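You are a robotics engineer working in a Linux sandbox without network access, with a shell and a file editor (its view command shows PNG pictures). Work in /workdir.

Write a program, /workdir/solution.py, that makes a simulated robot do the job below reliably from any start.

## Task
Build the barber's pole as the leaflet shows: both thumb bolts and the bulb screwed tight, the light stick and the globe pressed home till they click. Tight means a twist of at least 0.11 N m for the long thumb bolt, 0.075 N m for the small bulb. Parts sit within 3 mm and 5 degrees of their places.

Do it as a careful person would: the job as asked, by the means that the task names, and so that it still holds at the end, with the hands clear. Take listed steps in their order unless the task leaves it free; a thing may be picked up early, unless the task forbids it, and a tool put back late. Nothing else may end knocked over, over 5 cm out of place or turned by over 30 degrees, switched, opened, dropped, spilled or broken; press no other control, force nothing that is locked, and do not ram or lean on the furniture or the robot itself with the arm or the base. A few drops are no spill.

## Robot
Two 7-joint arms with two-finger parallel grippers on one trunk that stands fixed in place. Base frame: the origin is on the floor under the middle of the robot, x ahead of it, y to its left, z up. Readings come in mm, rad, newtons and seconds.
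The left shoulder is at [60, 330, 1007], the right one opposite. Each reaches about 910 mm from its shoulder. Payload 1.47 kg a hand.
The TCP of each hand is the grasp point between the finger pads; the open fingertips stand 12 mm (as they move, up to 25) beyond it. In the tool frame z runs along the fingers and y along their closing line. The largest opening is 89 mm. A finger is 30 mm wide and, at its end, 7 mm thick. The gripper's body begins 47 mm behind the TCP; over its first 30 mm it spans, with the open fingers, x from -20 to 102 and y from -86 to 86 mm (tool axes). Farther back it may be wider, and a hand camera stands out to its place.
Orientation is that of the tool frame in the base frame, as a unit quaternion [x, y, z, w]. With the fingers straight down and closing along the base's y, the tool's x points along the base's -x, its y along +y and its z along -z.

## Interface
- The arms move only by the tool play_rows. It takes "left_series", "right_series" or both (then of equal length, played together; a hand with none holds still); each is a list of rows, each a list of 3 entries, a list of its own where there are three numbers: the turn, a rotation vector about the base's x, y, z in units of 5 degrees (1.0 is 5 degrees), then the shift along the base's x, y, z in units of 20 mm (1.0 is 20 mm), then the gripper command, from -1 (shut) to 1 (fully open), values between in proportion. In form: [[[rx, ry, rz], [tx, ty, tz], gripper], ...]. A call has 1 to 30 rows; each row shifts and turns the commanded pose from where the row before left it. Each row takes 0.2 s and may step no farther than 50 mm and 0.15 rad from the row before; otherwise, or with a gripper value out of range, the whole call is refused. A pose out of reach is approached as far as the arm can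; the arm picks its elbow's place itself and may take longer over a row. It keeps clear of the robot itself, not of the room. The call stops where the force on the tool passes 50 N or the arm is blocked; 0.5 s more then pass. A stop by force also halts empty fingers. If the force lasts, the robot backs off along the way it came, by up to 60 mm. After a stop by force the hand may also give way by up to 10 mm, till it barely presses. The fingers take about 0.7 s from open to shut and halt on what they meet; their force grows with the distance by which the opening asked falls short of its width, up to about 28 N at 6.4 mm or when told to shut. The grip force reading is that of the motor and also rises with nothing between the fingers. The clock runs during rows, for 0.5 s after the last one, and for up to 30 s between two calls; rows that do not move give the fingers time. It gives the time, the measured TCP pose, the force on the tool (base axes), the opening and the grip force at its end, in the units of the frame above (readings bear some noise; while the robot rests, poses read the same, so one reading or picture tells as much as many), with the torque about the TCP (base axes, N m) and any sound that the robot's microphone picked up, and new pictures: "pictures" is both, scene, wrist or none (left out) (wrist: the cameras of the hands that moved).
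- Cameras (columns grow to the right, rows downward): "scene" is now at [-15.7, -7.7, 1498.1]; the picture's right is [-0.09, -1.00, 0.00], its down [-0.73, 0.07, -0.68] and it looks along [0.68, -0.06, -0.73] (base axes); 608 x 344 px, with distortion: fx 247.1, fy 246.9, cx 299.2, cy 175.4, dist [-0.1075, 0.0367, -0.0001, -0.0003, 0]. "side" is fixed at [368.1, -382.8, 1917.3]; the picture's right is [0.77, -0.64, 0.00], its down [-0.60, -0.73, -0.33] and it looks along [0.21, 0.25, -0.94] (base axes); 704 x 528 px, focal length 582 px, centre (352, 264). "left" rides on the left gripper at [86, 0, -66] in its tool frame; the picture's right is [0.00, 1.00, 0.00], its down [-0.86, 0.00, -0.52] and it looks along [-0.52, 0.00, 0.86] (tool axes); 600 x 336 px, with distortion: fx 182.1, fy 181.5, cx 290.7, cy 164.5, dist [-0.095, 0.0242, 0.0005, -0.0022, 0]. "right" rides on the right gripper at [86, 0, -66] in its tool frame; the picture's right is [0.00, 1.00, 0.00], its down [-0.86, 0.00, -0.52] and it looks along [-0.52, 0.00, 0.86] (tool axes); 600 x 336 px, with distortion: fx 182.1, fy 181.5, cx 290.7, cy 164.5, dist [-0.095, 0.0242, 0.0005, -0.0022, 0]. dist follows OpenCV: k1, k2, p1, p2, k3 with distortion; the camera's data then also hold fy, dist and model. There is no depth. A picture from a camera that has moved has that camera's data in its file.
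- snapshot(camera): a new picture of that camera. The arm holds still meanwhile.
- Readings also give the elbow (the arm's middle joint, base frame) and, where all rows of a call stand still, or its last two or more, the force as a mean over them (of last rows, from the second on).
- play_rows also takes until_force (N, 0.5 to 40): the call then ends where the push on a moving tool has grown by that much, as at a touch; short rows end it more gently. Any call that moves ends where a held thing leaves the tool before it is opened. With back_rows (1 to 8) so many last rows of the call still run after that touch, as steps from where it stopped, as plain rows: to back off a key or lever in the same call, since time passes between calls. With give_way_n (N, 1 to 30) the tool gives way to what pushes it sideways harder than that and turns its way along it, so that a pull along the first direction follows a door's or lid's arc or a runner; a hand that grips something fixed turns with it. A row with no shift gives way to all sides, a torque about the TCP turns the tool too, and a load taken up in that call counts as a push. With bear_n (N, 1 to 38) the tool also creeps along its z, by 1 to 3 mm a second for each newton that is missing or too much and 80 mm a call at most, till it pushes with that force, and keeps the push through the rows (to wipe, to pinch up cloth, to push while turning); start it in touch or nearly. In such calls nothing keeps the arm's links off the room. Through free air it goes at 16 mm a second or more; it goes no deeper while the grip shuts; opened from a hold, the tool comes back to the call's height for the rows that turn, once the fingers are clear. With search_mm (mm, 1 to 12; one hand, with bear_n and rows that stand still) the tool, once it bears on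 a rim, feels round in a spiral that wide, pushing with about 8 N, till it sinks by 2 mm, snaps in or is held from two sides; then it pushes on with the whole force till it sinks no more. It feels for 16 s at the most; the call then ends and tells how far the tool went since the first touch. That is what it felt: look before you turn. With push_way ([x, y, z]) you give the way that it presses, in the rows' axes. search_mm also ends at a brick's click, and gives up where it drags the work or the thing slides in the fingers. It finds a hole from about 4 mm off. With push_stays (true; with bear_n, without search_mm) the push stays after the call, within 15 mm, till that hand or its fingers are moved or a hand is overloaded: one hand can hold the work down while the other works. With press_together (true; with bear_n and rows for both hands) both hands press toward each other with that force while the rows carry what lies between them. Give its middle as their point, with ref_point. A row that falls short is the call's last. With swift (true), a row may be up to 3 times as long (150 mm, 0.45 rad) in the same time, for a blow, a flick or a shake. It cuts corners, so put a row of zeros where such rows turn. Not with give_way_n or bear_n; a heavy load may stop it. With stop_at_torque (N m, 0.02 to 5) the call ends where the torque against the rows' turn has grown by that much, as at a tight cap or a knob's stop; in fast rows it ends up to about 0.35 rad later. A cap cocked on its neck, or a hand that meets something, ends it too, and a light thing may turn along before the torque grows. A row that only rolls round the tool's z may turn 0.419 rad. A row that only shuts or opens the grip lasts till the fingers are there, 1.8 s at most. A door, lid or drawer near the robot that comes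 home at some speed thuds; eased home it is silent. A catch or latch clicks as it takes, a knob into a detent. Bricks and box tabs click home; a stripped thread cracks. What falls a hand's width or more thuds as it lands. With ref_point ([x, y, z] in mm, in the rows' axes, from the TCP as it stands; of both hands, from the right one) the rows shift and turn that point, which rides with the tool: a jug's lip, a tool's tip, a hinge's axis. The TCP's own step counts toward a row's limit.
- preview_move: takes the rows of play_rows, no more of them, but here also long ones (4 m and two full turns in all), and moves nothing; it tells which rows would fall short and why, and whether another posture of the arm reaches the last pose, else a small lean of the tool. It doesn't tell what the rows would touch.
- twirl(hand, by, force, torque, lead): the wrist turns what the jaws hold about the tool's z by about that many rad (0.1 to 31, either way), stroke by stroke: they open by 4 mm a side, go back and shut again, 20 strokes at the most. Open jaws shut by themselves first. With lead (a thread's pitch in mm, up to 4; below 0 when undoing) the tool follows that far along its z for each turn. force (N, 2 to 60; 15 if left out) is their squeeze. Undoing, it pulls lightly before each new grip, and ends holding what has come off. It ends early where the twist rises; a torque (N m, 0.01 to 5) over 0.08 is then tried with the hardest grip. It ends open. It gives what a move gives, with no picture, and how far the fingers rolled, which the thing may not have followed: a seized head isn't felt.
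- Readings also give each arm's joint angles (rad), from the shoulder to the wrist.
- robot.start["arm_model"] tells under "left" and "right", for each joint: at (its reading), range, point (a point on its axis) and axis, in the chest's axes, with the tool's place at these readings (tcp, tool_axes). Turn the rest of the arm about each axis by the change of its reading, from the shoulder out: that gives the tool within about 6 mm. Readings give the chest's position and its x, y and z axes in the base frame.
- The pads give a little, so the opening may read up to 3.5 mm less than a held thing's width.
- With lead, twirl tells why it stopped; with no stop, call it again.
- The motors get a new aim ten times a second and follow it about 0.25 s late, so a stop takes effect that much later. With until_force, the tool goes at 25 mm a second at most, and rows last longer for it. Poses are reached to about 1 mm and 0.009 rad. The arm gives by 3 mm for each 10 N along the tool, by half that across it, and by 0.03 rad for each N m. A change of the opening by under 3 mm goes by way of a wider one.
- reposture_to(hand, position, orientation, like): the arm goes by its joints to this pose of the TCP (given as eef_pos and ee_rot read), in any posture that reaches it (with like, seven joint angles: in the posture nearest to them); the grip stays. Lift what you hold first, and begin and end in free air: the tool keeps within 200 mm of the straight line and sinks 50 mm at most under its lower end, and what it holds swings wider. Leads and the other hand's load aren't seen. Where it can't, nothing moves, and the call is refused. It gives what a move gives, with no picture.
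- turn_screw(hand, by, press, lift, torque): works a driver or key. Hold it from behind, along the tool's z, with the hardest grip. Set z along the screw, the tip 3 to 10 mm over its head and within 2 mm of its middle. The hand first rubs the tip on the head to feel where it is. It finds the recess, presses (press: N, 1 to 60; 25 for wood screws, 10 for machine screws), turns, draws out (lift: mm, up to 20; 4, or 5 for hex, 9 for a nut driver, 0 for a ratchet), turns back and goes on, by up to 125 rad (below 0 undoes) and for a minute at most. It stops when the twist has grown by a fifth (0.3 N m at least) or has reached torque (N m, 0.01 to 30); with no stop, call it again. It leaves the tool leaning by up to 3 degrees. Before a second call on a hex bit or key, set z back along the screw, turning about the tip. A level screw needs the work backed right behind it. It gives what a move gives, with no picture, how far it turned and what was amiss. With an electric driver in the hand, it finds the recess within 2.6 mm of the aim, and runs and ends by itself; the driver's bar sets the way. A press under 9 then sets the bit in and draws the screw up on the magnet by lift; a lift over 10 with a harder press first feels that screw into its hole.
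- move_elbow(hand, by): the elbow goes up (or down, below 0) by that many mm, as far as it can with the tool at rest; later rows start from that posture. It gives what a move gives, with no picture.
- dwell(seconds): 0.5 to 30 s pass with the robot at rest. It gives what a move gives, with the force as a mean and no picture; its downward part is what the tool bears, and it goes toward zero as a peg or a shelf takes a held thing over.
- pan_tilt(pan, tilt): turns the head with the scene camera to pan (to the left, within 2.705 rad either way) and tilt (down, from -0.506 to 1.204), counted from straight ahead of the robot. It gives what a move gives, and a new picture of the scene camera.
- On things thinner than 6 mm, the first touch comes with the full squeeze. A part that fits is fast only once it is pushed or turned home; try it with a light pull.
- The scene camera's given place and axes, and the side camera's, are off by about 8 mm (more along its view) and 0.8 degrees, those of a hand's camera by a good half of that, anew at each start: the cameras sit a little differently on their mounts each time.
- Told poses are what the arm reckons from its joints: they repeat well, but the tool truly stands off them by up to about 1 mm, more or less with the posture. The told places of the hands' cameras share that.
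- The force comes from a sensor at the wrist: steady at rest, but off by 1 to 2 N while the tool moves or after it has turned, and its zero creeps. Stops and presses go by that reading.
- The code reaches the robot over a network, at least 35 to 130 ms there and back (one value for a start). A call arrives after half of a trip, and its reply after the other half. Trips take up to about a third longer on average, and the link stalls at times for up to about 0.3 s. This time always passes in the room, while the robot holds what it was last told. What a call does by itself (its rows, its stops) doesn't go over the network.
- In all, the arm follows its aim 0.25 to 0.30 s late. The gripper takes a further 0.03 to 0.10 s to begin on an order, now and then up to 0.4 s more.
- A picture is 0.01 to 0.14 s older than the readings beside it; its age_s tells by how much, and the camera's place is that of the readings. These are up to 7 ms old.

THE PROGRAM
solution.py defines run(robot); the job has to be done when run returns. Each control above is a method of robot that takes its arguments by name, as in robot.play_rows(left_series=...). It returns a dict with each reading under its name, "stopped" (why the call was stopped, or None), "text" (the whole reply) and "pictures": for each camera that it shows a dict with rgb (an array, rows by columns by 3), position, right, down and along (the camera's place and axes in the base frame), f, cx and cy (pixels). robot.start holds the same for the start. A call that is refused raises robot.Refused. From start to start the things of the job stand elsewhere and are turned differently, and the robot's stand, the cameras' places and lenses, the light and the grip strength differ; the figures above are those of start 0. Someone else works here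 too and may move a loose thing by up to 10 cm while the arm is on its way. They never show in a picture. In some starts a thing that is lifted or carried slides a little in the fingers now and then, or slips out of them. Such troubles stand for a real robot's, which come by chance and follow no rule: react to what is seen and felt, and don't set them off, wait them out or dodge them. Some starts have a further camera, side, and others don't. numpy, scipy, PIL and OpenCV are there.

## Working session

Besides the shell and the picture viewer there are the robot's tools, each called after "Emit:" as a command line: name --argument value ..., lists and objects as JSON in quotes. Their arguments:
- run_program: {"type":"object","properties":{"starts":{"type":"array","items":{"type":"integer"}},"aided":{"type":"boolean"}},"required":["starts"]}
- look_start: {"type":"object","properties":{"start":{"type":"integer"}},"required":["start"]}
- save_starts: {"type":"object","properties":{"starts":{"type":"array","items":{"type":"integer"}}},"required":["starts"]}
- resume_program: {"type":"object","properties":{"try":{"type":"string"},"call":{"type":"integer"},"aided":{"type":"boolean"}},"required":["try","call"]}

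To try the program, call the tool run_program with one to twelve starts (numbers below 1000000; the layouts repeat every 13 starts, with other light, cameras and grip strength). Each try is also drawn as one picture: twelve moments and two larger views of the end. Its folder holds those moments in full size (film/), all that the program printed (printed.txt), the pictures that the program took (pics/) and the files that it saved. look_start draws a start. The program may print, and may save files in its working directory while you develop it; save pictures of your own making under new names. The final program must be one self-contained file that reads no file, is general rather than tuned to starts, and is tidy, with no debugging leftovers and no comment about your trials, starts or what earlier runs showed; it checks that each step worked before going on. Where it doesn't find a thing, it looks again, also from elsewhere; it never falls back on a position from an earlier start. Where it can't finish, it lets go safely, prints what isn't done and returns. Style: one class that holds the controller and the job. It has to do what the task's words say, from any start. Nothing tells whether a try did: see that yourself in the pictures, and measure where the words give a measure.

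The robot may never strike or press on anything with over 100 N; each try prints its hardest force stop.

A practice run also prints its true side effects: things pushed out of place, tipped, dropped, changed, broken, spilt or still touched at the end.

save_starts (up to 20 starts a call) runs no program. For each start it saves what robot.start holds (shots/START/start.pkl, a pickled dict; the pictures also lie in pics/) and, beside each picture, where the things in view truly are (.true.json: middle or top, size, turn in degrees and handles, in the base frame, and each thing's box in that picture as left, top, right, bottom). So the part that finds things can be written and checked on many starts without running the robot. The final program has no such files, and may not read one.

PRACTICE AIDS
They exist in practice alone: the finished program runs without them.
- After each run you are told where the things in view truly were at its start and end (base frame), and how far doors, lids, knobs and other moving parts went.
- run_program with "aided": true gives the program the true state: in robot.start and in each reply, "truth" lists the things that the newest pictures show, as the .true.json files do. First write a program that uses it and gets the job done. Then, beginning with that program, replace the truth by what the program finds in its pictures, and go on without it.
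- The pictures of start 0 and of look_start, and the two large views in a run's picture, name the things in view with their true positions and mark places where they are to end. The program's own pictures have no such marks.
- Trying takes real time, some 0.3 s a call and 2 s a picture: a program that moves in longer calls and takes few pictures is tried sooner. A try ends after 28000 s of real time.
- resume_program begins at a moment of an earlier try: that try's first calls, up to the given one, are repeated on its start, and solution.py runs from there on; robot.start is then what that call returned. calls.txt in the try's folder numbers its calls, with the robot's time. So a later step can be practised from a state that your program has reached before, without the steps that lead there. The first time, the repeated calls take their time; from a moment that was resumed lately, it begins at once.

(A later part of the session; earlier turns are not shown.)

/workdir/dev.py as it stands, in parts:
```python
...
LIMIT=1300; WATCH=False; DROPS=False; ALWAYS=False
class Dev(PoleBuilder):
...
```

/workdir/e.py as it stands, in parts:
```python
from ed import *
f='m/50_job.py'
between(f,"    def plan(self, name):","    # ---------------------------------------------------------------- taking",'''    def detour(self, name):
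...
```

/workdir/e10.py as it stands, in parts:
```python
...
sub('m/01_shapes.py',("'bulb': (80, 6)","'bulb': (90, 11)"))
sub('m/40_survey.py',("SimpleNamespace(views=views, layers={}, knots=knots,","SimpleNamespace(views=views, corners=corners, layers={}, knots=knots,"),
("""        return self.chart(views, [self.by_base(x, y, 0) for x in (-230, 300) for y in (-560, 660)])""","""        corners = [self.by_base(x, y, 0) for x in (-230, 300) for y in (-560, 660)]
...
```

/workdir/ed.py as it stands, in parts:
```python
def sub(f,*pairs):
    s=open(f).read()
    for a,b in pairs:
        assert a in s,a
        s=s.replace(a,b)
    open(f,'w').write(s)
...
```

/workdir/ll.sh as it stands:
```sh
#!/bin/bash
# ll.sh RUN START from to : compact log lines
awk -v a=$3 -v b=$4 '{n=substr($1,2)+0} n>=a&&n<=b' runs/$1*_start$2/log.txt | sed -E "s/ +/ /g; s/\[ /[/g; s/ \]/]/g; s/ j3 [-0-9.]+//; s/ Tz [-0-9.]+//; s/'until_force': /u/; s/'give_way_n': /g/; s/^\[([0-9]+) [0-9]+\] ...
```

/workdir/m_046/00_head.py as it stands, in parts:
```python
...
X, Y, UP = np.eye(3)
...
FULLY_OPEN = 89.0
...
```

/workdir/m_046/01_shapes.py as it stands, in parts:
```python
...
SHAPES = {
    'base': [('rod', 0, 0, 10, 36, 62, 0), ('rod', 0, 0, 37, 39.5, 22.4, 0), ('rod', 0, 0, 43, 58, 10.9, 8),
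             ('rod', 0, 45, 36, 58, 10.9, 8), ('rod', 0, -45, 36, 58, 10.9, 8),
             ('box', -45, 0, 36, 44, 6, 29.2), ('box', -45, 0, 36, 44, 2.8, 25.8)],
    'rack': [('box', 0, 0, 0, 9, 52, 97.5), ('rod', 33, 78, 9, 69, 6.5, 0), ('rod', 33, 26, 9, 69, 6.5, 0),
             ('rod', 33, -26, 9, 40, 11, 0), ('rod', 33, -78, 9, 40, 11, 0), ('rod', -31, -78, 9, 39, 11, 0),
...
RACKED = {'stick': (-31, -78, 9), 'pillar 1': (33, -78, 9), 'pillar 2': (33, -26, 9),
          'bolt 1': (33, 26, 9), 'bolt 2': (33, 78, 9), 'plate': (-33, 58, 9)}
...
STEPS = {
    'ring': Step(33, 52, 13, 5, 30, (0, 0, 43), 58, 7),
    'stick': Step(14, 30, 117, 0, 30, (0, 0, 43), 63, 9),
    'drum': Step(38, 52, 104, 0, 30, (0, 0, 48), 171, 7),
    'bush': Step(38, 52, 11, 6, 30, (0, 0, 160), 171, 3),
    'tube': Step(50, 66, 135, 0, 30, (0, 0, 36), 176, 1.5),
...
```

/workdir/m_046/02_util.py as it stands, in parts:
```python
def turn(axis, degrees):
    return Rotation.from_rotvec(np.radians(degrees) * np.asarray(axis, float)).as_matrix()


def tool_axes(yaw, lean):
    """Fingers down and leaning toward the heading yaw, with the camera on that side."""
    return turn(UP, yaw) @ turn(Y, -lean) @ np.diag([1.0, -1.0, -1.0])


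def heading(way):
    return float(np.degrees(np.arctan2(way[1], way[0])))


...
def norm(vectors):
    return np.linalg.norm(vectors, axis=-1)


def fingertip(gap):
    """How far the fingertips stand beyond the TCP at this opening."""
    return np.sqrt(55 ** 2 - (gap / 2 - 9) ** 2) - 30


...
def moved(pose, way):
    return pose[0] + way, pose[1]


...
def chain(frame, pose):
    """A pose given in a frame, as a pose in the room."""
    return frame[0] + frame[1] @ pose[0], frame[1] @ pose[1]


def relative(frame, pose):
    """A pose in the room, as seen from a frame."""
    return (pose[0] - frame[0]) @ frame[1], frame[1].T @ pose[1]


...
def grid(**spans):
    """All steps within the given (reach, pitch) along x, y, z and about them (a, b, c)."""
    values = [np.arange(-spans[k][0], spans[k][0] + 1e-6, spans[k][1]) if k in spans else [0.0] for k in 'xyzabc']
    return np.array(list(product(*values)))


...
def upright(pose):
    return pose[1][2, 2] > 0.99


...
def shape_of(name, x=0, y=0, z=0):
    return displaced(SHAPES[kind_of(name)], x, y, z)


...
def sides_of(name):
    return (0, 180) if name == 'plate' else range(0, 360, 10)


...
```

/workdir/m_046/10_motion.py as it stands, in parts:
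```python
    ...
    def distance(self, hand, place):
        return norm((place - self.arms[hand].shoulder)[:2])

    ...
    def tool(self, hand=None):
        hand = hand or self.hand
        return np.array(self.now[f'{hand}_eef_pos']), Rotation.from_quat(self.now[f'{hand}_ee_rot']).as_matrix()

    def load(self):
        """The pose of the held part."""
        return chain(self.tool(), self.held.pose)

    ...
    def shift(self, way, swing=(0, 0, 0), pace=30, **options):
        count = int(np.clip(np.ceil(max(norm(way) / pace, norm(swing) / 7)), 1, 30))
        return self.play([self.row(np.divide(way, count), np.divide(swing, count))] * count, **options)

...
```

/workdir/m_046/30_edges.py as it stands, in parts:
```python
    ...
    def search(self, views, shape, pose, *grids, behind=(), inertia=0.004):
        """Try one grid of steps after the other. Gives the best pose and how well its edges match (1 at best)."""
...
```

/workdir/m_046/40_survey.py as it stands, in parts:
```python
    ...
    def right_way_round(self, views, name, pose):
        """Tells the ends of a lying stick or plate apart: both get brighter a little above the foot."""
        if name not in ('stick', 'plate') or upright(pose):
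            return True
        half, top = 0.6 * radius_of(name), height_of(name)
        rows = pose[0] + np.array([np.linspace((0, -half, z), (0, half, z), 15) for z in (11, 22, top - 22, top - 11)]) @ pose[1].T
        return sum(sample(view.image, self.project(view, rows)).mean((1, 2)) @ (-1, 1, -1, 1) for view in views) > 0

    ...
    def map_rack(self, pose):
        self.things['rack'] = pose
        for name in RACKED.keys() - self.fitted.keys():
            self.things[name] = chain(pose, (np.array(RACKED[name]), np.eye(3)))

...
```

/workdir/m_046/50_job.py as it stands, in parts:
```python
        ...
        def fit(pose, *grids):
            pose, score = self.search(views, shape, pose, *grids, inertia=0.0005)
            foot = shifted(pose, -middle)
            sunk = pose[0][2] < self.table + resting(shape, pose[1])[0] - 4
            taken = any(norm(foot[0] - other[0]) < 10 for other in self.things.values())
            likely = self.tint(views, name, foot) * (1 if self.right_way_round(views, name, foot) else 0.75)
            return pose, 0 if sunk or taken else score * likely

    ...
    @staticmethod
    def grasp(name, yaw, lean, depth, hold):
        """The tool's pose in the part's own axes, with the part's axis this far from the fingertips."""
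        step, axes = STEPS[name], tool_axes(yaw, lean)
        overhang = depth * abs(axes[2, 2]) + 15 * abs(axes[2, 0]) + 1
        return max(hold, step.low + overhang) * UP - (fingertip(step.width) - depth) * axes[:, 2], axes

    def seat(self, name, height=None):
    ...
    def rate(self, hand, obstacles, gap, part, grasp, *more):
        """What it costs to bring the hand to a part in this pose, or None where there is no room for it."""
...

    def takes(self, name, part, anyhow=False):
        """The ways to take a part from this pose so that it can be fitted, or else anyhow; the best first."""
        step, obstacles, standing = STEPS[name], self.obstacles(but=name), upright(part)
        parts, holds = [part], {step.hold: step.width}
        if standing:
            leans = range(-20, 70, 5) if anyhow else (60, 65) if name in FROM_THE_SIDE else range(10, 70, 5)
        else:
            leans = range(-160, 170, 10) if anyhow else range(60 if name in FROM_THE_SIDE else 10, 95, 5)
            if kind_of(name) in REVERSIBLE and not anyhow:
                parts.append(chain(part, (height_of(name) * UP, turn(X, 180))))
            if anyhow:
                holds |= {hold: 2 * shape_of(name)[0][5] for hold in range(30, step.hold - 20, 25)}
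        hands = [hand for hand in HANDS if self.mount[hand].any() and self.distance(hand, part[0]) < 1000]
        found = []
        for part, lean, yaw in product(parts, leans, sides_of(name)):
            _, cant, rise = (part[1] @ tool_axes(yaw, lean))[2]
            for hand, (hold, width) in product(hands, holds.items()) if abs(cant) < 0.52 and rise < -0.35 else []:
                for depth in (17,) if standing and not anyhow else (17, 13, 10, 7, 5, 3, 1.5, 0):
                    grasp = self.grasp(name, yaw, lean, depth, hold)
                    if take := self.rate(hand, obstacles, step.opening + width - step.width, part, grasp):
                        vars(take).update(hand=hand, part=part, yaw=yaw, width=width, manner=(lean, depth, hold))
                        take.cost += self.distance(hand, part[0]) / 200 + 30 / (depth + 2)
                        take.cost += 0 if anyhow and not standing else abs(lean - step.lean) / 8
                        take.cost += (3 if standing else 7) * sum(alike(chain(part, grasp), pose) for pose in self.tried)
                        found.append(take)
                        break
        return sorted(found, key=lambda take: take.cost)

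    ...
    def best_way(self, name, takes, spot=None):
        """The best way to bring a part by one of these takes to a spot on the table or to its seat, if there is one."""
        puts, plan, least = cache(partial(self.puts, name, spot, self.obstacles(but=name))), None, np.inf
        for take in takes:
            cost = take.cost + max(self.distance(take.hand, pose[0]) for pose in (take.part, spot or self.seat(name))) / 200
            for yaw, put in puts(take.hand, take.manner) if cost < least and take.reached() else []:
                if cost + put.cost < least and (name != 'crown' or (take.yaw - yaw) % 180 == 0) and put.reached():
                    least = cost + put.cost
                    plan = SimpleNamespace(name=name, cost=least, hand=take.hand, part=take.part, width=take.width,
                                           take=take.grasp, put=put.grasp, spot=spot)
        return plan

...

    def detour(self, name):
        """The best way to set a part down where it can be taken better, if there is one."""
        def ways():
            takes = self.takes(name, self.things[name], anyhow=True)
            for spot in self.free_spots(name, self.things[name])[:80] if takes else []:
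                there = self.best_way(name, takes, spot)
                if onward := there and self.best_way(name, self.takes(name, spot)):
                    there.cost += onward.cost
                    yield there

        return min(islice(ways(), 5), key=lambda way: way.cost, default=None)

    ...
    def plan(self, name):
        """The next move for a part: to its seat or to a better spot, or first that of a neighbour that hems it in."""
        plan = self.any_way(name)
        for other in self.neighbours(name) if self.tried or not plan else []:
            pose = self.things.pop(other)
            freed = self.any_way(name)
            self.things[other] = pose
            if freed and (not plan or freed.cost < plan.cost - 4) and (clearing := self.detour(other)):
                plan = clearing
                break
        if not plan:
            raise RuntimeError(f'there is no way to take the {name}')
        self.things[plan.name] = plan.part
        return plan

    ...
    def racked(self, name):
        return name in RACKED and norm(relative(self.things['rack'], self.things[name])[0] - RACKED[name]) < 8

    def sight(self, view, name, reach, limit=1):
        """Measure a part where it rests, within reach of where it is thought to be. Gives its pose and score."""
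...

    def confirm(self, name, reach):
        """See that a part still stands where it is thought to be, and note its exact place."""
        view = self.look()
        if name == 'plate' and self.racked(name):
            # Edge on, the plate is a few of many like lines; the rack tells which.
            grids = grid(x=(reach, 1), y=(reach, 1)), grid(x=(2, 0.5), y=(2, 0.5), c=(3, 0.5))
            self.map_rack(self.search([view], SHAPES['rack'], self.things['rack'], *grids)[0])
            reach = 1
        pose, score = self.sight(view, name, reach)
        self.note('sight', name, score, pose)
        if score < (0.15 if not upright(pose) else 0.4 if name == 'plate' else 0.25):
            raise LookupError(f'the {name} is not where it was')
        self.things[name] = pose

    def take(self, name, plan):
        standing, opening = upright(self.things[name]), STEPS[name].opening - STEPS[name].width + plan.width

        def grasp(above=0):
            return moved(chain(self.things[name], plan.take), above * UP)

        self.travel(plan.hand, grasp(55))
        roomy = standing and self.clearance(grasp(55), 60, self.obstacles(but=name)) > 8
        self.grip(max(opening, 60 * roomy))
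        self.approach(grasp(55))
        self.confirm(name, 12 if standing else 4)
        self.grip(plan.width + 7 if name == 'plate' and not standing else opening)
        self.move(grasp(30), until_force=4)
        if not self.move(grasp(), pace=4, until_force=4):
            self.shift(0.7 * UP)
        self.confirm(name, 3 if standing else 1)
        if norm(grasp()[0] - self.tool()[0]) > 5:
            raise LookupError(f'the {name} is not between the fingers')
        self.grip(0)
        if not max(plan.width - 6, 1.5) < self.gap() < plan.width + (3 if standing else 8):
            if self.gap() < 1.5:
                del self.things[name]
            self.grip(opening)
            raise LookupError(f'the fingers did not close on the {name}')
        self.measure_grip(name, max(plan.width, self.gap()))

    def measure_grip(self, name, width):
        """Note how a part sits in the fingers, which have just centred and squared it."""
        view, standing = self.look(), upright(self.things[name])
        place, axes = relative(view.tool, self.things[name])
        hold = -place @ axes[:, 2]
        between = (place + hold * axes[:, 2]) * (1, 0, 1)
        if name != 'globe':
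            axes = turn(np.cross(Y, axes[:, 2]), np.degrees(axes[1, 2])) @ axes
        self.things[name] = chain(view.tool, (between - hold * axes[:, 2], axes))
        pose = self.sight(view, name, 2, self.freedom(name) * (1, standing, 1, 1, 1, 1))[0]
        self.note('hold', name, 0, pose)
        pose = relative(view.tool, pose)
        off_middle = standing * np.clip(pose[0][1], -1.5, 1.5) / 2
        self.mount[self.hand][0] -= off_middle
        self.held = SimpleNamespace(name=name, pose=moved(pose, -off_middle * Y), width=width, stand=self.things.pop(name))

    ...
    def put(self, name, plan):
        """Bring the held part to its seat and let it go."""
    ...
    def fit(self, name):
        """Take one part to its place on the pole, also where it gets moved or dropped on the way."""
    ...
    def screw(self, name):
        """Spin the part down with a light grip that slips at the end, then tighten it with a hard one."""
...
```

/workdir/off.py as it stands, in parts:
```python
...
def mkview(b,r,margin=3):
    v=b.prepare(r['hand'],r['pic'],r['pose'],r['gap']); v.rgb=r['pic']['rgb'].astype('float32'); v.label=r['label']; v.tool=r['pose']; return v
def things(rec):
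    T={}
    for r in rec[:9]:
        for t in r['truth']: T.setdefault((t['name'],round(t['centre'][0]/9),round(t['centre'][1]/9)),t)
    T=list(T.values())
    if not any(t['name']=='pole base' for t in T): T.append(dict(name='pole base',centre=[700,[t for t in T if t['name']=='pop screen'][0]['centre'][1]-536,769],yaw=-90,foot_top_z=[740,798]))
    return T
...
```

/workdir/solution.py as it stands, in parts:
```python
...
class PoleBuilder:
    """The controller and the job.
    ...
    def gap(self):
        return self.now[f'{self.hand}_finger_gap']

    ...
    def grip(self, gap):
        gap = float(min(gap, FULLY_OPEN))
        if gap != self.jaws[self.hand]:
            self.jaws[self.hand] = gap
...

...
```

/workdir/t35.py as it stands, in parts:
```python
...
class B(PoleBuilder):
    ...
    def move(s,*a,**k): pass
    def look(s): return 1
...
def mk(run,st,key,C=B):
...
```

View /workdir/v/a.png

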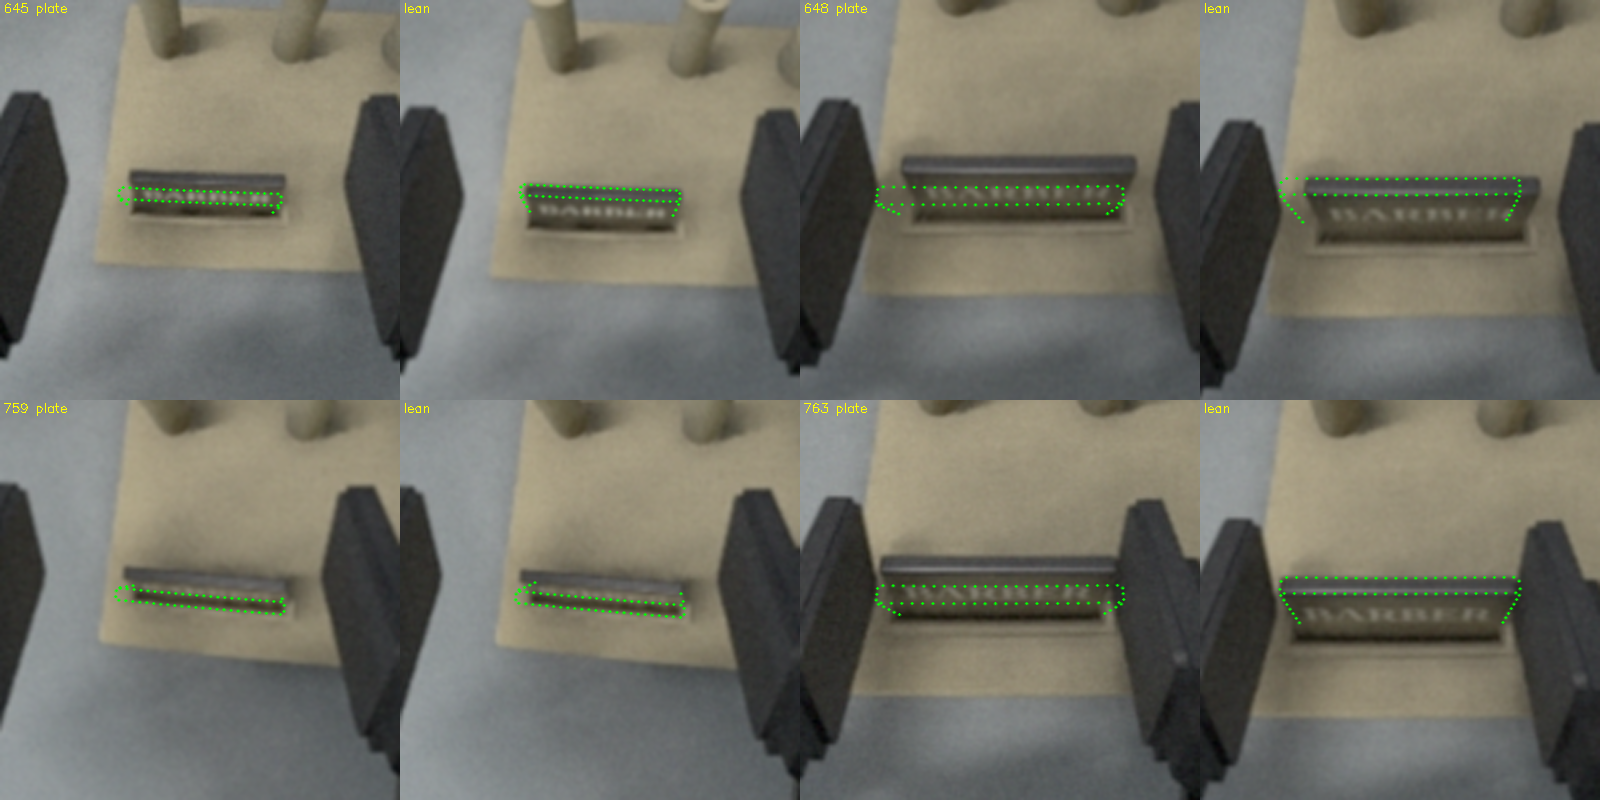

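```bash
cd /workdir && cat ed.py && cat > e47.py <<'E'
from ed import *
sub('m/50_job.py',
('''    def grasp(name, yaw, lean, depth, hold):
        """The tool's pose in the part's own axes, with the part's axis this far from the fingertips."""
        step, axes = STEPS[name], tool_axes(yaw, lean)
        overhang = depth * abs(axes[2, 2]) + 15 * abs(axes[2, 0]) + 1
        return max(hold, step.low + overhang) * UP - (fingertip(step.width) - depth) * axes[:, 2], axes
''','''    def grasp(name, yaw, lean, depth, hold, aside):
        """The tool's pose in the part's own axes, with the part's axis this far from the fingers' tips and middle."""
        step, axes = STEPS[name], tool_axes(yaw, lean)
        overhang = depth * abs(axes[2, 2]) + 15 * abs(axes[2, 0]) + 1
        height = hold if aside else max(hold, step.low + overhang)
        return height * UP + axes @ (aside, 0, depth - fingertip(step.width)), axes
'''),
('''    def takes(self, name, part, anyhow=False):
        """The ways to take a part from this pose so that it can be fitted, or else anyhow; the best first."""
''','''    def takes(self, name, part, anyhow=False, barely=False):
        """The ways to take a part from this pose so that it can be fitted, or else anyhow; the best first.

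        Barely, the fingertips' corners pinch it askew, and swivel it as they close.
        """
'''),
('''        found = []
        for part, lean, yaw in product(parts, leans, sides_of(name)):
            _, cant, rise = (part[1] @ tool_axes(yaw, lean))[2]
            for hand, (hold, width) in product(hands, holds.items()) if abs(cant) < 0.52 and rise < -0.35 else []:
                for depth in (17,) if standing and not anyhow else (17, 13, 10, 7, 5, 3, 1.5, 0):
                    grasp = self.grasp(name, yaw, lean, depth, hold)
                    if take := self.rate(hand, obstacles, step.opening + width - step.width, part, grasp):
                        vars(take).update(hand=hand, part=part, yaw=yaw, width=width, manner=(lean, depth, hold))
                        take.cost += self.distance(hand, part[0]) / 200 + 30 / (depth + 2)
''','''        swivels, aside, most_cant = (range(-60, 61, 15), 8, 0.1) if barely else ([0], 0, 0.52)
        found = []
        for part, lean, yaw in product(parts, leans, sides_of(name)):
            _, cant, rise = (part[1] @ tool_axes(yaw, lean))[2]
            if abs(cant) >= most_cant or rise >= -0.35:
                continue
            for hand, (hold, width), swivel in product(hands, holds.items(), swivels):
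                opening = min(step.opening + width - step.width + 0.8 * abs(swivel), FULLY_OPEN)
                askew = chain((hold * UP, turn(part[1][2], swivel)), (-hold * UP, np.eye(3)))
                for depth in (17,) if standing and not anyhow else (17, 13, 10, 7, 5, 3, 1.5, 0):
                    manner = lean, depth, hold, aside
                    grasp = chain(askew, self.grasp(name, yaw, *manner))
                    if take := self.rate(hand, obstacles, opening, part, grasp):
                        vars(take).update(hand=hand, part=part, yaw=yaw, width=width, opening=opening, manner=manner)
                        take.cost += self.distance(hand, part[0]) / 200 + 30 / (depth + 2) + abs(swivel) / 5
'''),
('''                                           take=take.grasp, put=put.grasp, spot=spot)''',
'''                                           opening=take.opening, take=take.grasp, put=put.grasp, spot=spot)'''),
('''    def detour(self, name):''','''    def detour(self, name, barely=False):'''),
('''self.takes(name, self.things[name], anyhow=True)''','''self.takes(name, self.things[name], anyhow=True, barely=barely)'''),
('''        if not plan:
            raise RuntimeError(f'there is no way to take the {name}')''','''        if not plan and not upright(self.things[name]):
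            plan = self.detour(name, barely=True)
        if not plan:
            raise RuntimeError(f'there is no way to take the {name}')'''),
('''    def confirm(self, name, reach):
        """See that a part still stands where it is thought to be, and note its exact place."""
        view = self.look()
        if name == 'plate' and self.racked(name):
            # Edge on, the plate is a few of many like lines; the rack tells which.
            grids = grid(x=(reach, 1), y=(reach, 1)), grid(x=(2, 0.5), y=(2, 0.5), c=(3, 0.5))
            self.map_rack(self.search([view], SHAPES['rack'], self.things['rack'], *grids)[0])
            reach = 1
        pose, score = self.sight(view, name, reach)
''','''    def sight_plate(self, view, reach):
        """Edge on, the racked plate is a few of many like lines; the rack tells which. It may lean in its slot."""
        grids = grid(x=(reach, 1), y=(reach, 1)), grid(x=(2, 0.5), y=(2, 0.5), c=(3, 0.5))
        self.map_rack(self.search([view], SHAPES['rack'], self.things['rack'], *grids)[0])
        pose, score = self.sight(view, 'plate', 1)
        if score >= 0.4:
            return pose, score
        return self.search([view], SHAPES['plate'], self.things['plate'], grid(x=(1, 1), y=(5, 1), b=(16, 1)),
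                           grid(y=(2, 0.5), b=(2, 0.5)), behind=shape_of('rack', *np.negative(RACKED['plate'])), inertia=0)

    def confirm(self, name, reach):
        """See that a part still stands where it is thought to be, and note its exact place."""
        view, in_slot = self.look(), name == 'plate' and self.racked(name)
        pose, score = self.sight_plate(view, reach) if in_slot else self.sight(view, name, reach)
'''),
('''        standing, opening = upright(self.things[name]), STEPS[name].opening - STEPS[name].width + plan.width
''','''        standing, opening = upright(self.things[name]) or self.racked(name) and name == 'plate', plan.opening
'''),
('''        if not self.move(grasp(), pace=4, until_force=4):
            self.shift(0.7 * UP)
        self.confirm(name, 3 if standing else 1)
''','''        arrived = self.move(grasp(), pace=4, until_force=4)
        if not arrived:
            self.shift(0.7 * UP)
        self.confirm(name, 3 if standing else 1)
        if arrived and norm(grasp()[0] - self.tool()[0]) > 4:
            self.move(grasp(), pace=2, until_force=4)
'''),
('''            axes = turn(np.cross(Y, axes[:, 2]), np.degrees(axes[1, 2])) @ axes
''','''            hinge = np.cross(Y, axes[:, 2])
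            axes = turn(hinge / norm(hinge), np.degrees(np.arcsin(axes[1, 2]))) @ axes
'''))
E
python e47.py && cat > t46.py <<'E'
from t35 import *
b=mk('046',211,'bulb'); b.tried=[(np.zeros(3),np.eye(3))]
print(b.things['bulb'])
P=b.things['bulb']
for _ in range(3):
    t=time.time()
    try: p=b.plan('bulb')
    except RuntimeError as e: print(e); break
    T=chain(p.part,p.take)
    print(p.name,p.hand,round(p.cost,1),p.part[0].round(),p.spot and p.spot[0].round(),T[0].round(),'head',round(heading(T[1][:,2])),'lean',round(np.degrees(np.arccos(-T[1][2,2]))),p.opening,f'{time.time()-t:.0f}s')
    if not p.spot: break
    b.things[p.name]=moved(p.spot,-3*UP)
# plate
b=mk('046',206,'plate')
for d,rec in load('046_start206'):
    for r in rec:
        for n in r['notes']:
            if n[0]=='sight' and n[1]=='plate':
                b.mount[r['hand']]=r['mount']; v=mkview(b,r); far=r['pose'][0][2]>810
                p,s=b.sight_plate(v,12 if far else 3); q=relative(b.things['plate'],p)
                print(r['label'],far,f'{n[2]:.2f} {s:.2f}',p[0],q[0],round(np.degrees(q[1][0,2]),1),p[0]+17*p[1][:,2])
E
python t46.py
```

```text
def sub(f,*pairs):
    s=open(f).read()
    for a,b in pairs:
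        assert a in s,a
        s=s.replace(a,b)
    open(f,'w').write(s)
def between(f,a,b,new):
    s=open(f).read(); i=s.index(a); j=s.index(b,i+1) if b else len(s)
    open(f,'w').write(s[:i]+new+s[j:])
(array([ 933.31, -304.01,  750.8 ]), array([[-0.  , -0.72, -0.69],
       [ 0.  , -0.69,  0.72],
       [-1.  , -0.  ,  0.  ]]))
bulb right 30.4 [ 933. -304.  751.] [574. 126. 754.] [ 909. -281.  765.] head -16 lean 50 64.0 6s
bulb right 15.2 [574. 126. 751.] None [545.  91. 768.] head 50 lean 30 40.0 0s
645 plate True 0.41 0.41 [ 578.31 -190.27  749.  ] [0.46 0.35 0.  ] 0.0 [ 578.31 -190.27  766.  ]
648 plate False 0.26 0.68 [ 575.68 -191.51  749.  ] [-1. -1.  0.] 12.9 [ 579.23 -192.94  765.56]
759 plate True 0.55 0.55 [ 577.53 -191.01  749.  ] [0.52 0.15 0.  ] 0.0 [ 577.53 -191.01  766.  ]
763 plate False 0.28 0.69 [ 577.54 -192.26  749.  ] [ 1. -1.  0.] 9.9 [ 580.28 -193.36  765.74]
869 plate True 0.31 0.63 [ 576.98 -190.96  749.  ] [-0. -1.  0.] 16.3 [ 581.47 -192.75  765.3 ]
979 plate True 0.57 0.57 [ 577.45 -191.23  749.  ] [ 0.54 -0.08  0.  ] 0.0 [ 577.45 -191.23  766.  ]
983 plate False 0.24 0.59 [ 577.91 -191.33  749.  ] [ 1. -0.  0.] 9.9 [ 580.65 -192.43  765.74]
1087 plate True 0.32 0.64 [ 577.26 -191.61  749.  ] [-0.  -0.5  0. ] 10.9 [ 580.27 -192.81  765.69]
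1193 plate True 0.27 0.57 [ 575.87 -191.05  749.  ] [-1.  -0.5  0. ] 11.9 [ 579.15 -192.37  765.63]
1297 plate True 0.33 0.67 [ 577.91 -191.33  749.  ] [ 1.  -0.5  0. ] 14.3 [ 581.86 -192.91  765.46]
```

```bash
cd /workdir && ls *.py | tr '\n' ' '; python - <<'E'
import pickle
for st,k in((211,'bulb'),(206,'plate')):
    S=pickle.load(open(f'runs/046_start{st}/states.pkl','rb')); print(st,S[k][0],{a:b for a,b in pickle.loads(S[k][1]).items() if a in('jaws','hand','tightened')})
E
tail -4 runs/046_start211/calls.txt | cut -c1-150; tail -5 runs/046_start211/log.txt | cut -c1-150; sed -n 638,643p runs/046_start206/calls.txt | cut -c1-150
```

```text
bias.py crop.py dev.py dr.py e.py e1.py e10.py e2.py e3.py e4.py e47.py e5.py e6.py e7.py e8.py e9.py ed.py ex1.py ex2.py ex3.py ex_base.py exl.py fe.py final.py first.py ft.py fv.py geo.py hs.py j1.py j2.py j3.py j4.py j5.py j6.py j7.py j8.py j9.py kin.py lay.py mkex.py mkh.py mkhold.py mont.py nv.py off.py recm.py rv.py scr.py sl.py solution.py st.py t.py t1.py t10.py t11.py t12.py t13.py t14.py t15.py t16.py t16b.py t17.py t18.py t19.py t19b.py t2.py t20.py t21.py t22.py t23.py t24.py t25.py t26.py t27.py t28.py t29.py t3.py t30.py t31.py t32.py t33.py t34.py t35.py t36.py t37.py t38.py t39.py t4.py t40.py t41.py t42.py t43.py t44.py t45.py t46.py t5.py t6.py t7.py t8.py t9.py z2.py z3.py z4.py zoom.py 211 577 {'jaws': {'left': 89.0, 'right': 89.0}, 'hand': 'right', 'tightened': ['bolt 1', 'bolt 2']}
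206 1292 {'jaws': {'left': 89.0, 'right': 89.0}, 'hand': 'right', 'tightened': ['bolt 1', 'bolt 2', 'bulb']}
576 980.4 s play_rows
577 980.4 s snapshot
578 991.6 s play_rows
579 993.5 s reposture_to
[577 980]     mid [ 918.5 -288.7  750.8] az 134 tilt 90.0
[577 980] RESULT bulb RuntimeError('there is no way to take the bulb') 1
[578 992]    . r play  [ 828.2 -293.  1037.5] F [-0.7 -0.5 -0.3] Tz 0.02 gap 88.8 0.1 j3 0.0  
[579 994]    . r repo  [ 509.9 -329.9 1087.3] F [-0.3 -0.4  0.3] Tz 0.01 gap 88.8 0.1 j3 -0.019  
[579 994] shelf (150, 572)
638 1126.4 s play_rows
639 1126.5 s snapshot
640 1127.8 s play_rows
641 1130.7 s reposture_to
642 1131.8 s play_rows
643 1142.3 s play_rows
```

```bash
cd /workdir && grep -c barely m/50_job.py && cat > res.py <<'E'
# res.py RUN START KEY : dev build that resumes with the saved state
import sys,glob,pickle
run,st,key=sys.argv[1:4]
S=pickle.load(open(f'runs/{run}_start{st}/states.pkl','rb'))[key][1]
start=pickle.load(open(f'shots/{int(st)%13}/start.pkl','rb')); start={k:v for k,v in start.items() if k not in('pictures','text','truth')}
src=''.join(open(f).read() for f in sorted(glob.glob('m/*.py')))+open('dev.py').read()
src+=f'''
def _build(s):
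    s.arms=PoleBuilder(SimpleNamespace(start=pickle.loads({pickle.dumps(start)!r}))).arms
    vars(s).update(pickle.loads({S!r})); s.jaws[s.hand]=s.gap()
    if {key=='plate'}: s.map_rack(s.things['rack'])
    for name in STEPS:
        if name not in s.fitted:
            s.fit(name)
            if name=='bulb': s.screw(name); return
Dev.build=_build; LIMIT=200
'''
open('solution.py','w').write(src)
E
python res.py 046 211 bulb && python -c "import solution"
```

```text
5
```

Emit:
resume_program --try "046_start211" --call 577 --aided true

```text
start 211: the program ran to its end; ended at 1166 s after 97 calls; force stops 0; side effects: none; picture: runs/047_start211/film.png
truly, at the start (base frame, mm): drive ring middle [573.0, 279.0, 750.0], turned -13.0 degrees; striped drum middle [569.0, -5.0, 799.0], turned 164.0 degrees; top bush middle [749.0, 462.0, 748.0], turned -92.0 degrees; clear tube middle [591.0, 168.0, 815.0], turned 82.0 degrees; brass collar middle [674.0, 323.0, 749.0], turned -176.0 degrees; hollow pillar middle [734.0, -291.0, 820.0], turned -90.0 degrees; hollow pillar middle [734.0, -343.0, 820.0], turned -90.0 degrees; pole crown middle [712.0, 172.0, 759.0], turned -25.0 degrees; name plate middle [668.0, -207.0, 766.0], turned -90.0 degrees; light stick middle [670.0, -343.0, 813.0], turned -90.0 degrees; long thumb bolt middle [734.0, -187.0, 835.0], turned -90.0 degrees; long thumb bolt middle [734.0, -239.0, 835.0], turned -90.0 degrees; small bulb middle [867.0, -238.0, 761.0], turned -153.0 degrees; white globe middle [567.0, -163.0, 772.0], turned 97.0 degrees; pomade tin middle [132.0, -500.0, 1119.0], turned -180.0 degrees; pomade tin lid middle [132.0, -500.0, 1127.0], turned 180.0 degrees
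truly, at the end (base frame, mm): drive ring middle [700.0, 9.0, 793.0], turned -23.0 degrees; striped drum middle [700.0, 9.0, 847.0], turned 164.0 degrees; top bush middle [700.0, 9.0, 908.0], turned -172.0 degrees; clear tube middle [700.0, 9.0, 851.0], turned 71.0 degrees; brass collar middle [699.0, 10.0, 785.0], turned 161.0 degrees; hollow pillar middle [700.0, -36.0, 855.0], turned -41.0 degrees; hollow pillar middle [700.0, 54.0, 855.0], turned -90.0 degrees; pole crown middle [700.0, 9.0, 939.0], turned -90.0 degrees; name plate middle [668.0, -206.0, 766.0], turned -90.0 degrees; light stick middle [700.0, 9.0, 847.0], turned -59.0 degrees; long thumb bolt middle [700.0, -36.0, 865.0], turned -106.0 degrees; long thumb bolt middle [700.0, 54.0, 865.0], turned -84.0 degrees; small bulb middle [700.0, 9.0, 966.0], turned 105.0 degrees; white globe middle [567.0, -163.0, 772.0], turned 97.0 degrees; pop screen middle [660.0, 546.0, 824.0], turned -90.0 degrees; pole parts stand middle [701.0, -265.0, 774.0], turned -90.0 degrees
end {'bulb': 14}
```

```bash
cd /workdir && bash ll.sh 047 211 0 45 170 | grep -v "repo" | head -50; python res.py 046 206 plate && python -c "import solution"
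```

```text
0 PLAN bulb right lean 40 take -16 put -0 3.7s [574.4 125.9 753.8] cant -0 w23
1 r [827.9 -292.6 1038] F [0 -0.5 0.8] gap 88.8 0.0 
3 r [908.7 -280.8 1038.4] F [-0.2 -0.6 -0.3] gap 63.6 0.1 
4 r {u10} [908.8 -282.4 820] F [0.1 0.1 0.1] gap 63.6 0.1 
5 sight bulb 0.39 [933.6 -304.4 750.8] tilt [-40.4 40.7] yaw 134.0 C[918.0, -290.0, 751.0] t90
6 r {u4} [908.9 -282.1 794.6] F [0 0 0.1] gap 63.6 0.0 
7 r {u4} [908.5 -282 765.3] F [0.1 0 0.2] gap 63.6 0.2 
8 sight bulb 0.37 [933.2 -304.2 750.8] tilt [-39.8 41.2] yaw 133.0 C[918.0, -290.0, 751.0] t90
9 MOVED small bulb [918 -290 751] [919 -286 751] tilt 89 tcp [909.4 -280.6 767.6]
9 r [909.4 -280.6 767.6] F [0.9 0.5 2.9] gap 24.8 22.0 
10 hold bulb 0.00 [941.3 -289.1 750.8] tilt [-55.4 14.7] yaw 149.6 C[919.0, -286.0, 751.0] t89
11 r [908.2 -281.5 824.4] F [-0.2 0.3 -0.5] gap 24.8 22.3 foot [237.9 -300.9 67.3] C[918.0, -287.0, 807.0] t89 
12 r [908.4 -282.1 1076] F [0.4 0 -0.4] gap 24.8 21.7 foot [240.6 -301.4 324.6] C[921.0, -287.0, 1061.0] t96 
14 r {u10} [552.7 100.1 837.6] F [-0.2 -0.2 -0.1] gap 24.8 22.0 foot [-126.9 115.9 80.6] C[562.0, 106.0, 821.0] t88 
15 r {u3} [552.9 99.9 767.8] F [-0.1 -0.1 0.3] gap 24.8 21.8 foot [-126.8 115.7 10.8] C[562.0, 106.0, 751.0] t88 STOP
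16 r [552.8 99.9 767.6] F [-0.3 0 -0.4] gap 28.3 0.0 
17 r [553.1 100.3 813.1] F [0.2 0.2 -0.2] gap 28.3 0.0 
18 r [552 99.9 1037.6] F [0.1 0 -0.3] gap 28.3 0.0 
21 l [543.5 243.6 880.5] F [0.9 -0.7 -0.1] gap 88.8 0.1 
23 l [543.1 244.4 1038.2] F [0.7 -0.8 -0.6] gap 88.8 0.0 
25 l [426.6 168 885.3] F [1 -1.3 -0.1] gap 88.8 0.0 
27 l [426.6 168.7 1038.6] F [0.4 -1 -0.4] gap 88.8 0.1 
29 l [450.2 31.3 879.3] F [0.4 -1.4 -0.6] gap 88.8 0.1 
31 l [449.6 31 1039.3] F [1.2 -1.4 -0.5] gap 88.8 0.1 
33 l [529.8 122 877.9] F [0.4 -1.3 -0.4] gap 88.8 0.0 
34 examine bulb 0.42 [580.1 116.7 750.8] tilt [-50.8 -26.5] yaw -152.4 C[561.0, 106.0, 751.0] t90
34 mid [561.3 106.8 750.8] az -152 tilt 90.0
34 PLAN bulb right lean 60 take 28 put 30 0.2s None cant 0 w23
35 l [530 123.1 1038.6] F [0.8 -1.2 -0.7] gap 88.8 0.1 
38 r [582 -53 1038.1] F [-0.1 0 -0.2] gap 88.8 0.0 
39 r [582.1 -52.7 1014.6] F [-0.1 0.3 0] gap 88.8 0.1 
40 pole base 0.43 [701.1 9 740] tilt [0 0] yaw 0.2 T[-1.1 0 -0] t0
41 r [582.2 -53.7 1037.3] F [0 0.5 -0.1] gap 88.8 0.0 
43 r [539.4 96 1037.9] F [0.5 1.1 -0.5] gap 39.6 0.1 
44 r {u10} [540.7 95.2 823.3] F [0 0.3 0.3] gap 39.6 0.0 
45 sight bulb 0.47 [581.3 118.9 750.8] tilt [-50.7 -26.6] yaw -152.4 C[561.0, 106.0, 751.0] t90
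```

Emit:
resume_program --try "046_start206" --call 639 --aided true

```text
start 206: the program ran to its end; ended at 1203 s after 41 calls; force stops 0; side effects: none; picture: runs/048_start206/film.png
truly, at the start (base frame, mm): drive ring middle [706.0, 243.0, 750.0], turned -150.0 degrees; striped drum middle [786.0, 238.0, 799.0], turned 126.0 degrees; top bush middle [625.0, 321.0, 748.0], turned -47.0 degrees; clear tube middle [678.0, 455.0, 815.0], turned -68.0 degrees; brass collar middle [540.0, 334.0, 749.0], turned 120.0 degrees; hollow pillar middle [607.0, -293.0, 820.0], turned -111.0 degrees; hollow pillar middle [589.0, -342.0, 820.0], turned -111.0 degrees; pole crown middle [591.0, 162.0, 759.0], turned 119.0 degrees; name plate middle [575.0, -191.0, 766.0], turned -111.0 degrees; light stick middle [529.0, -319.0, 813.0], turned -111.0 degrees; long thumb bolt middle [644.0, -196.0, 835.0], turned -111.0 degrees; long thumb bolt middle [626.0, -244.0, 835.0], turned -111.0 degrees; small bulb middle [853.0, -228.0, 761.0], turned -49.0 degrees; white globe middle [549.0, -60.0, 772.0], turned -154.0 degrees; pole parts stand middle [586.0, -257.0, 774.0], turned -111.0 degrees
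truly, at the end (base frame, mm): drive ring middle [700.0, 12.0, 793.0], turned -161.0 degrees; striped drum middle [701.0, 12.0, 847.0], turned 178.0 degrees; top bush middle [701.0, 11.0, 908.0], turned -78.0 degrees; clear tube middle [701.0, 11.0, 851.0], turned -134.0 degrees; brass collar middle [700.0, 11.0, 785.0], turned 111.0 degrees; hollow pillar middle [700.0, -33.0, 855.0], turned -44.0 degrees; hollow pillar middle [702.0, 57.0, 855.0], turned -112.0 degrees; pole crown middle [701.0, 12.0, 939.0], turned 88.0 degrees; name plate middle [656.0, 12.0, 793.0], turned -92.0 degrees; light stick middle [701.0, 11.0, 847.0], turned -82.0 degrees; long thumb bolt middle [699.0, -34.0, 865.0], turned -109.0 degrees; long thumb bolt middle [702.0, 56.0, 865.0], turned -111.0 degrees; small bulb middle [701.0, 12.0, 966.0], turned -30.0 degrees; white globe middle [701.0, 12.0, 976.0], turned -145.0 degrees; pole parts stand middle [587.0, -259.0, 774.0], turned -111.0 degrees; pop screen middle [660.0, 546.0, 824.0], turned -90.0 degrees
end {}
```

```bash
cd /workdir && bash ll.sh 048 206 0 45 170 | grep -v "repo" | cut -c1-150 | head -44; cp -r m m_049; cat final.py; python final.py; wc -l solution.py; python -m pyflakes solution.py 2>&1 | head; awk 'length>130' solution.py | wc -l; grep -n "note\|open(\|pickle" solution.py
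```

```text
0 PLAN plate right lean 60 take -22 put 0 0.0s None cant 0 w50
1 r [580.2 -54.4 1089] F [1.3 -0.3 -0.3] gap 88.7 0.1 
3 r [572.4 -189 1089.4] F [0.8 -0.2 -0.5] gap 66.0 0.1 
4 r {u10} [572.3 -189.4 840.2] F [0.1 -0.1 0.2] gap 66.0 0.1 
5 sight plate 0.64 [575.9 -191.1 749] tilt [12.9 -5.2] yaw -21.8 T[5.1 -0.9 0] t12
6 r {u4} [579.7 -193 815.6] F [-0.8 0.5 0.5] gap 66.0 0.0 
7 r {u4} [579.8 -191.6 784.8] F [-0.4 0 0.1] gap 66.0 0.1 
8 sight plate 0.53 [577.5 -193.8 749] tilt [13.3 -5.3] yaw -21.8 T[3.5 1.8 0] t12
9 r {u4} [581.3 -195.2 785.3] F [0.3 0.4 -0.4] gap 66.0 0.1 
10 r [581.6 -194.2 785.9] F [0.1 3.2 2.4] gap 49.6 27.5 
11 hold plate 0.00 [577.5 -192.6 749.1] tilt [13.3 -5.3] yaw -21.8 T[2.5 -1.4 -0.1] t12
12 r [581.3 -194.6 845.3] F [-0.1 0 -0.7] gap 49.6 27.8 foot [-113.9 -206.1 68.3] T[2.9 -1 -0.5] t12 
13 r [581.9 -195.3 1125.5] F [0.8 0.3 -0.2] gap 49.6 27.4 foot [-113.2 -206.7 348.5] T[2.2 -1.3 0.3] t12 
17 r [584.7 -89.8 1125.8] F [2.6 -0.5 -1.2] gap 49.6 27.7 foot [-100.2 -81.6 356.8] C[591.0, -78.0, 1111.0] t36 
20 r {u10} [588.1 13.2 842.9] F [-0.5 -0.2 0.1] gap 49.6 27.9 foot [-106.5 0.5 65.9] T[-2 0.9 -0.2] t3 
21 hold plate 0.38 [590.2 13.2 806.2] tilt [0.2 -0.1] yaw -2.4 T[0.8 0.8 -0.2] t3
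21 pole base 0.49 [700.4 10.1 740.2] tilt [0 0] yaw -2.3 T[0.6 0.9 -0.2] t0
21 mouth base 0.00 [700.6 10.2 740.2] tilt [0 0] yaw -2.4 T[0.4 0.8 -0.2] t0
22 r {u5} [653.6 11.2 840.8] F [0.2 -0.3 -0.3] gap 49.6 27.6 foot [-44.7 -1 63.8] T[0.3 1 -0.1] t3 
23 r {u3} [653 12.6 836.1] F [0.2 -0.2 -0.1] gap 49.6 27.6 foot [-45.2 0.2 59.1] T[0.8 0.7 -0.4] t3 
24 r {u3} [653.3 12.7 829.4] F [-0.1 0.4 0.4] gap 49.6 27.6 foot [-44.9 0.3 52.4] T[0.5 0.7 -0.7] t3 
25 r {u3} [653.1 11.4 825.5] F [0.2 0.2 0.1] gap 49.6 27.7 foot [-45.1 -1 48.5] T[0.7 0.9 -0.8] t3 
26 r {u3} [653 11.9 820.8] F [-0.3 0 0] gap 49.6 27.8 foot [-45.2 -0.5 43.8] T[0.8 0.4 -0.1] t3 STOP
27 r [653.4 11.6 823.1] F [-0.1 -0.1 -0.6] gap 49.6 27.9 foot [-44.8 -0.8 46.1] T[0.4 0.7 -0.4] t3 
28 r [655.8 12.1 823.6] F [-0.1 0 -0.5] gap 49.6 27.9 foot [-42.4 -0.1 46.6] T[0 1.2 0.1] t3 
29 r {u6} [655.9 12.6 821.8] F [-0.1 -0.6 0.2] gap 49.6 28.0 foot [-42.2 0.5 44.8] T[0.7 0.6 -0.1] t3 STOP
30 r [654.3 12.5 823.5] F [0.1 -0.1 -0.3] gap 49.6 28.0 foot [-43.8 0.3 46.5] T[0.3 0.7 0.2] t3 
31 r [652.1 11.7 824.5] F [0.2 0.2 -0.1] gap 49.6 27.9 foot [-45.9 -0.6 47.5] T[0.5 0.5 -0.8] t3 
32 r {u6} [652 12 812.9] F [-0.1 -0.2 0.9] gap 49.6 28.3 foot [-46 -0.3 35.9] T[0.6 0.2 -0.2] t3 STOP
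33 r [651.9 11.9 812.8] F [-0.3 -0.3 0.3] gap 53.6 0.1 
34 r [651.8 11.7 857.4] F [-0.2 -0.3 -0.3] gap 53.6 0.1 
35 r [651.9 11.5 1089.6] F [-0.2 -0.3 0.2] gap 53.6 0.0 
37 r [538.4 -54.8 1089.6] F [0.3 -0.2 0] gap 88.3 0.0 
38 r [538.4 -54.9 921.7] F [-0.2 -0.2 -0.1] gap 88.3 0.1 
39 pole base 0.41 [700.4 10.2 740.2] tilt [0 0] yaw -2.4 T[0.6 0.8 -0.2] t0
39 seat plate dz 0.0 0.58 [655.3 10.3 776.3] tilt [0 0] yaw -2.5 T[0.7 1.7 -0.3] t0
39 RESULT ok plate 1
40 r [538.5 -55.1 1089.3] F [-0.1 -0.3 -0.2] gap 88.3 0.0 
41 shelf (189, 41)
import glob,re
s=''.join(open(f).read() for f in sorted(glob.glob('m/*.py')))
s=re.sub(r'(?m)^ *self\.note\(.*\n','',s).replace('\n    def note(self, *a): pass\n','')
for a,b in (("frame, score = self.search([view], head","frame, _ = self.search([view], head"),
  ("        pose, score = self.settle(views, name, guess)\n        return pose, score\n","        return self.settle(views, name, guess)\n")):
    assert a in s,a; s=s.replace(a,b)
open('solution.py','w').write(s)
1611 solution.py
python3.13: No module named pyflakes
1
1197:        """See that a part still stands where it is thought to be, and note its exact place."""
```

```bash
cd /workdir && awk 'length>130' solution.py; python - <<'E'
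from ed import *
sub('m/50_job.py',("""        standing, opening = upright(self.things[name]) or self.racked(name) and name == 'plate', plan.opening
""","""        standing = upright(self.things[name]) or (name == 'plate' and self.racked(name))
"""),("self.grip(max(opening, 60 * roomy))","self.grip(max(plan.opening, 60 * roomy))"),
("and not standing else opening)","and not standing else plan.opening)"),
("""            self.grip(opening)
            raise""","""            self.grip(plan.opening)
            raise"""))
sub('m/40_survey.py',("""        rows = pose[0] + np.array([np.linspace((0, -half, z), (0, half, z), 15) for z in (11, 22, top - 22, top - 11)]) @ pose[1].T
""","""        lines = np.array([np.linspace((0, -half, z), (0, half, z), 15) for z in (11, 22, top - 22, top - 11)])
        rows = pose[0] + lines @ pose[1].T
"""))
E
python final.py && python - <<'E'
import ast,builtins,symtable
src=open('solution.py').read()
top=symtable.symtable(src,'s','exec'); G={s.get_name() for s in top.get_symbols() if s.is_assigned() or s.is_imported() or s.is_namespace()}
def walk(t):
    for s in t.get_symbols():
        if s.is_global() and s.is_referenced() and s.get_name() not in G and not hasattr(builtins,s.get_name()): print('undefined',t.get_name(),s.get_name())
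        if t.get_type()=='function' and s.is_local() and not s.is_referenced() and s.get_name()!='_' and not s.is_parameter() and not any(s.get_name() in c.get_identifiers() for c in t.get_children()): print('unused',t.get_name(),s.get_name())
    for c in t.get_children(): walk(c)
walk(top)
import re
for n in ast.walk(ast.parse(src)):
    if isinstance(n,ast.FunctionDef) and len(re.findall(r'\b'+n.name+r'\b',src))<2: print('unused def',n.name)
E
cat t43.py | head -30; grep -n "opening" solution.py | cut -c1-140
```

```text
        rows = pose[0] + np.array([np.linspace((0, -half, z), (0, half, z), 15) for z in (11, 22, top - 22, top - 11)]) @ pose[1].T
unused posts place
unused aloft axes
unused aloft hinge
unused prepare side
unused right_way_round half
unused find_clutter place
unused find_clutter axes
unused settle near
unused examine over
unused examine x
unused neighbours hold
unused sight_load level
unused check_shank level
unused aim reach
unused low_way balls
unused low_way obstacles
unused carry marks
unused def __init__
from t35 import *
def layout(seed):
    rng=np.random.default_rng(seed)
    st=int(rng.choice([198,200,201,202,203,204,205,212,212]))
    b=mk('045',st,'stick'); b.fitted={}; b.things={'base':b.things['base']}
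    def put(name,xs,ys,yaw):
        while True:
            p=(b.by_base(rng.uniform(*xs),rng.uniform(*ys),0),b.things['base'][1]@turn(UP,rng.uniform(-yaw,yaw)))
            own=np.array(posts(shape_of(name),p)); o=np.vstack([b.obstacles(),np.r_[b.things['base'][0],72]])
            if (cdist(own[:,:2],o[:,:2])-own[:,3:]-o[:,3]).min()>27 and b.in_base_axes(own[:,:2])[:,0].min()>-180 and min(b.distance(h,p[0]) for h in HANDS if b.mount[h].any())<860: return p
    b.map_rack(put('rack',(-115,40),(-330,-200),30))
    for n in ('crown','collar','tube','drum','ring','bush'): b.things[n]=put(n,(-165,200),(-140,455),90*(n=='crown'))
    for n in ('globe','bulb'): b.things[n]=put(n,(-160,185),(-455,-20),0)
    return st,b
if __name__=='__main__':
  for seed in range(int(sys.argv[1]),int(sys.argv[2])):
    st,b=layout(seed); out=[]; t=time.time()
    for name in STEPS:
        b.tried=[]
        for _ in range(5):
            try: p=b.plan(name)
            except RuntimeError: out.append(f'NONE {name} {b.in_base_axes(b.things[name][0][:2]).round()}'); break
            b.tried.append(chain(p.part,p.take))
            if not p.spot:
                if p.cost>24: out.append(f'{name} c{p.cost:.0f}')
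                break
            out.append(f'via {p.name}'+(f'({name})' if p.name!=name else '')); b.things[p.name]=moved(p.spot,-3*UP)
        else: out.append('LOOP '+name)
        b.things.pop(name); b.fitted[name]=STEPS[name].seat
    print(seed,st,*out,sep='; ',flush=True)
73:# width, opening: of the fingers on the part and around it; hold: where they take it, above its foot;
77:Step = namedtuple('Step', 'width opening hold low lean seat mouth slack fall', defaults=[0])
130:    """How far the fingertips stand beyond the TCP at this opening."""
1030:        return moved(over, 22 * UP - (45 + STEPS[name].opening / 4) * way / norm(way))
1075:                opening = min(step.opening + width - step.width + 0.8 * abs(swivel), FULLY_OPEN)
1080:                    if take := self.rate(hand, obstacles, opening, part, grasp):
1081:                        vars(take).update(hand=hand, part=part, yaw=yaw, width=width, opening=opening, manner=manner)
1110:                                           opening=take.opening, take=take.grasp, put=put.grasp, spot=spot)
1213:        self.grip(max(plan.opening, 60 * roomy))
1216:        self.grip(plan.width + 7 if name == 'plate' and not standing else plan.opening)
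1230:            self.grip(plan.opening)
1474:            end = self.rate(self.hand, self.obstacles(), STEPS[name].opening, pose, grasp)
```

```bash
cd /workdir && timeout 120 python t43.py 0 4; rm -rf m_049; cp -r m m_049; cp solution.py final_049.py
```

```text
0; 212; plate c24
1; 203
2; 212
3; 212; via plate
```

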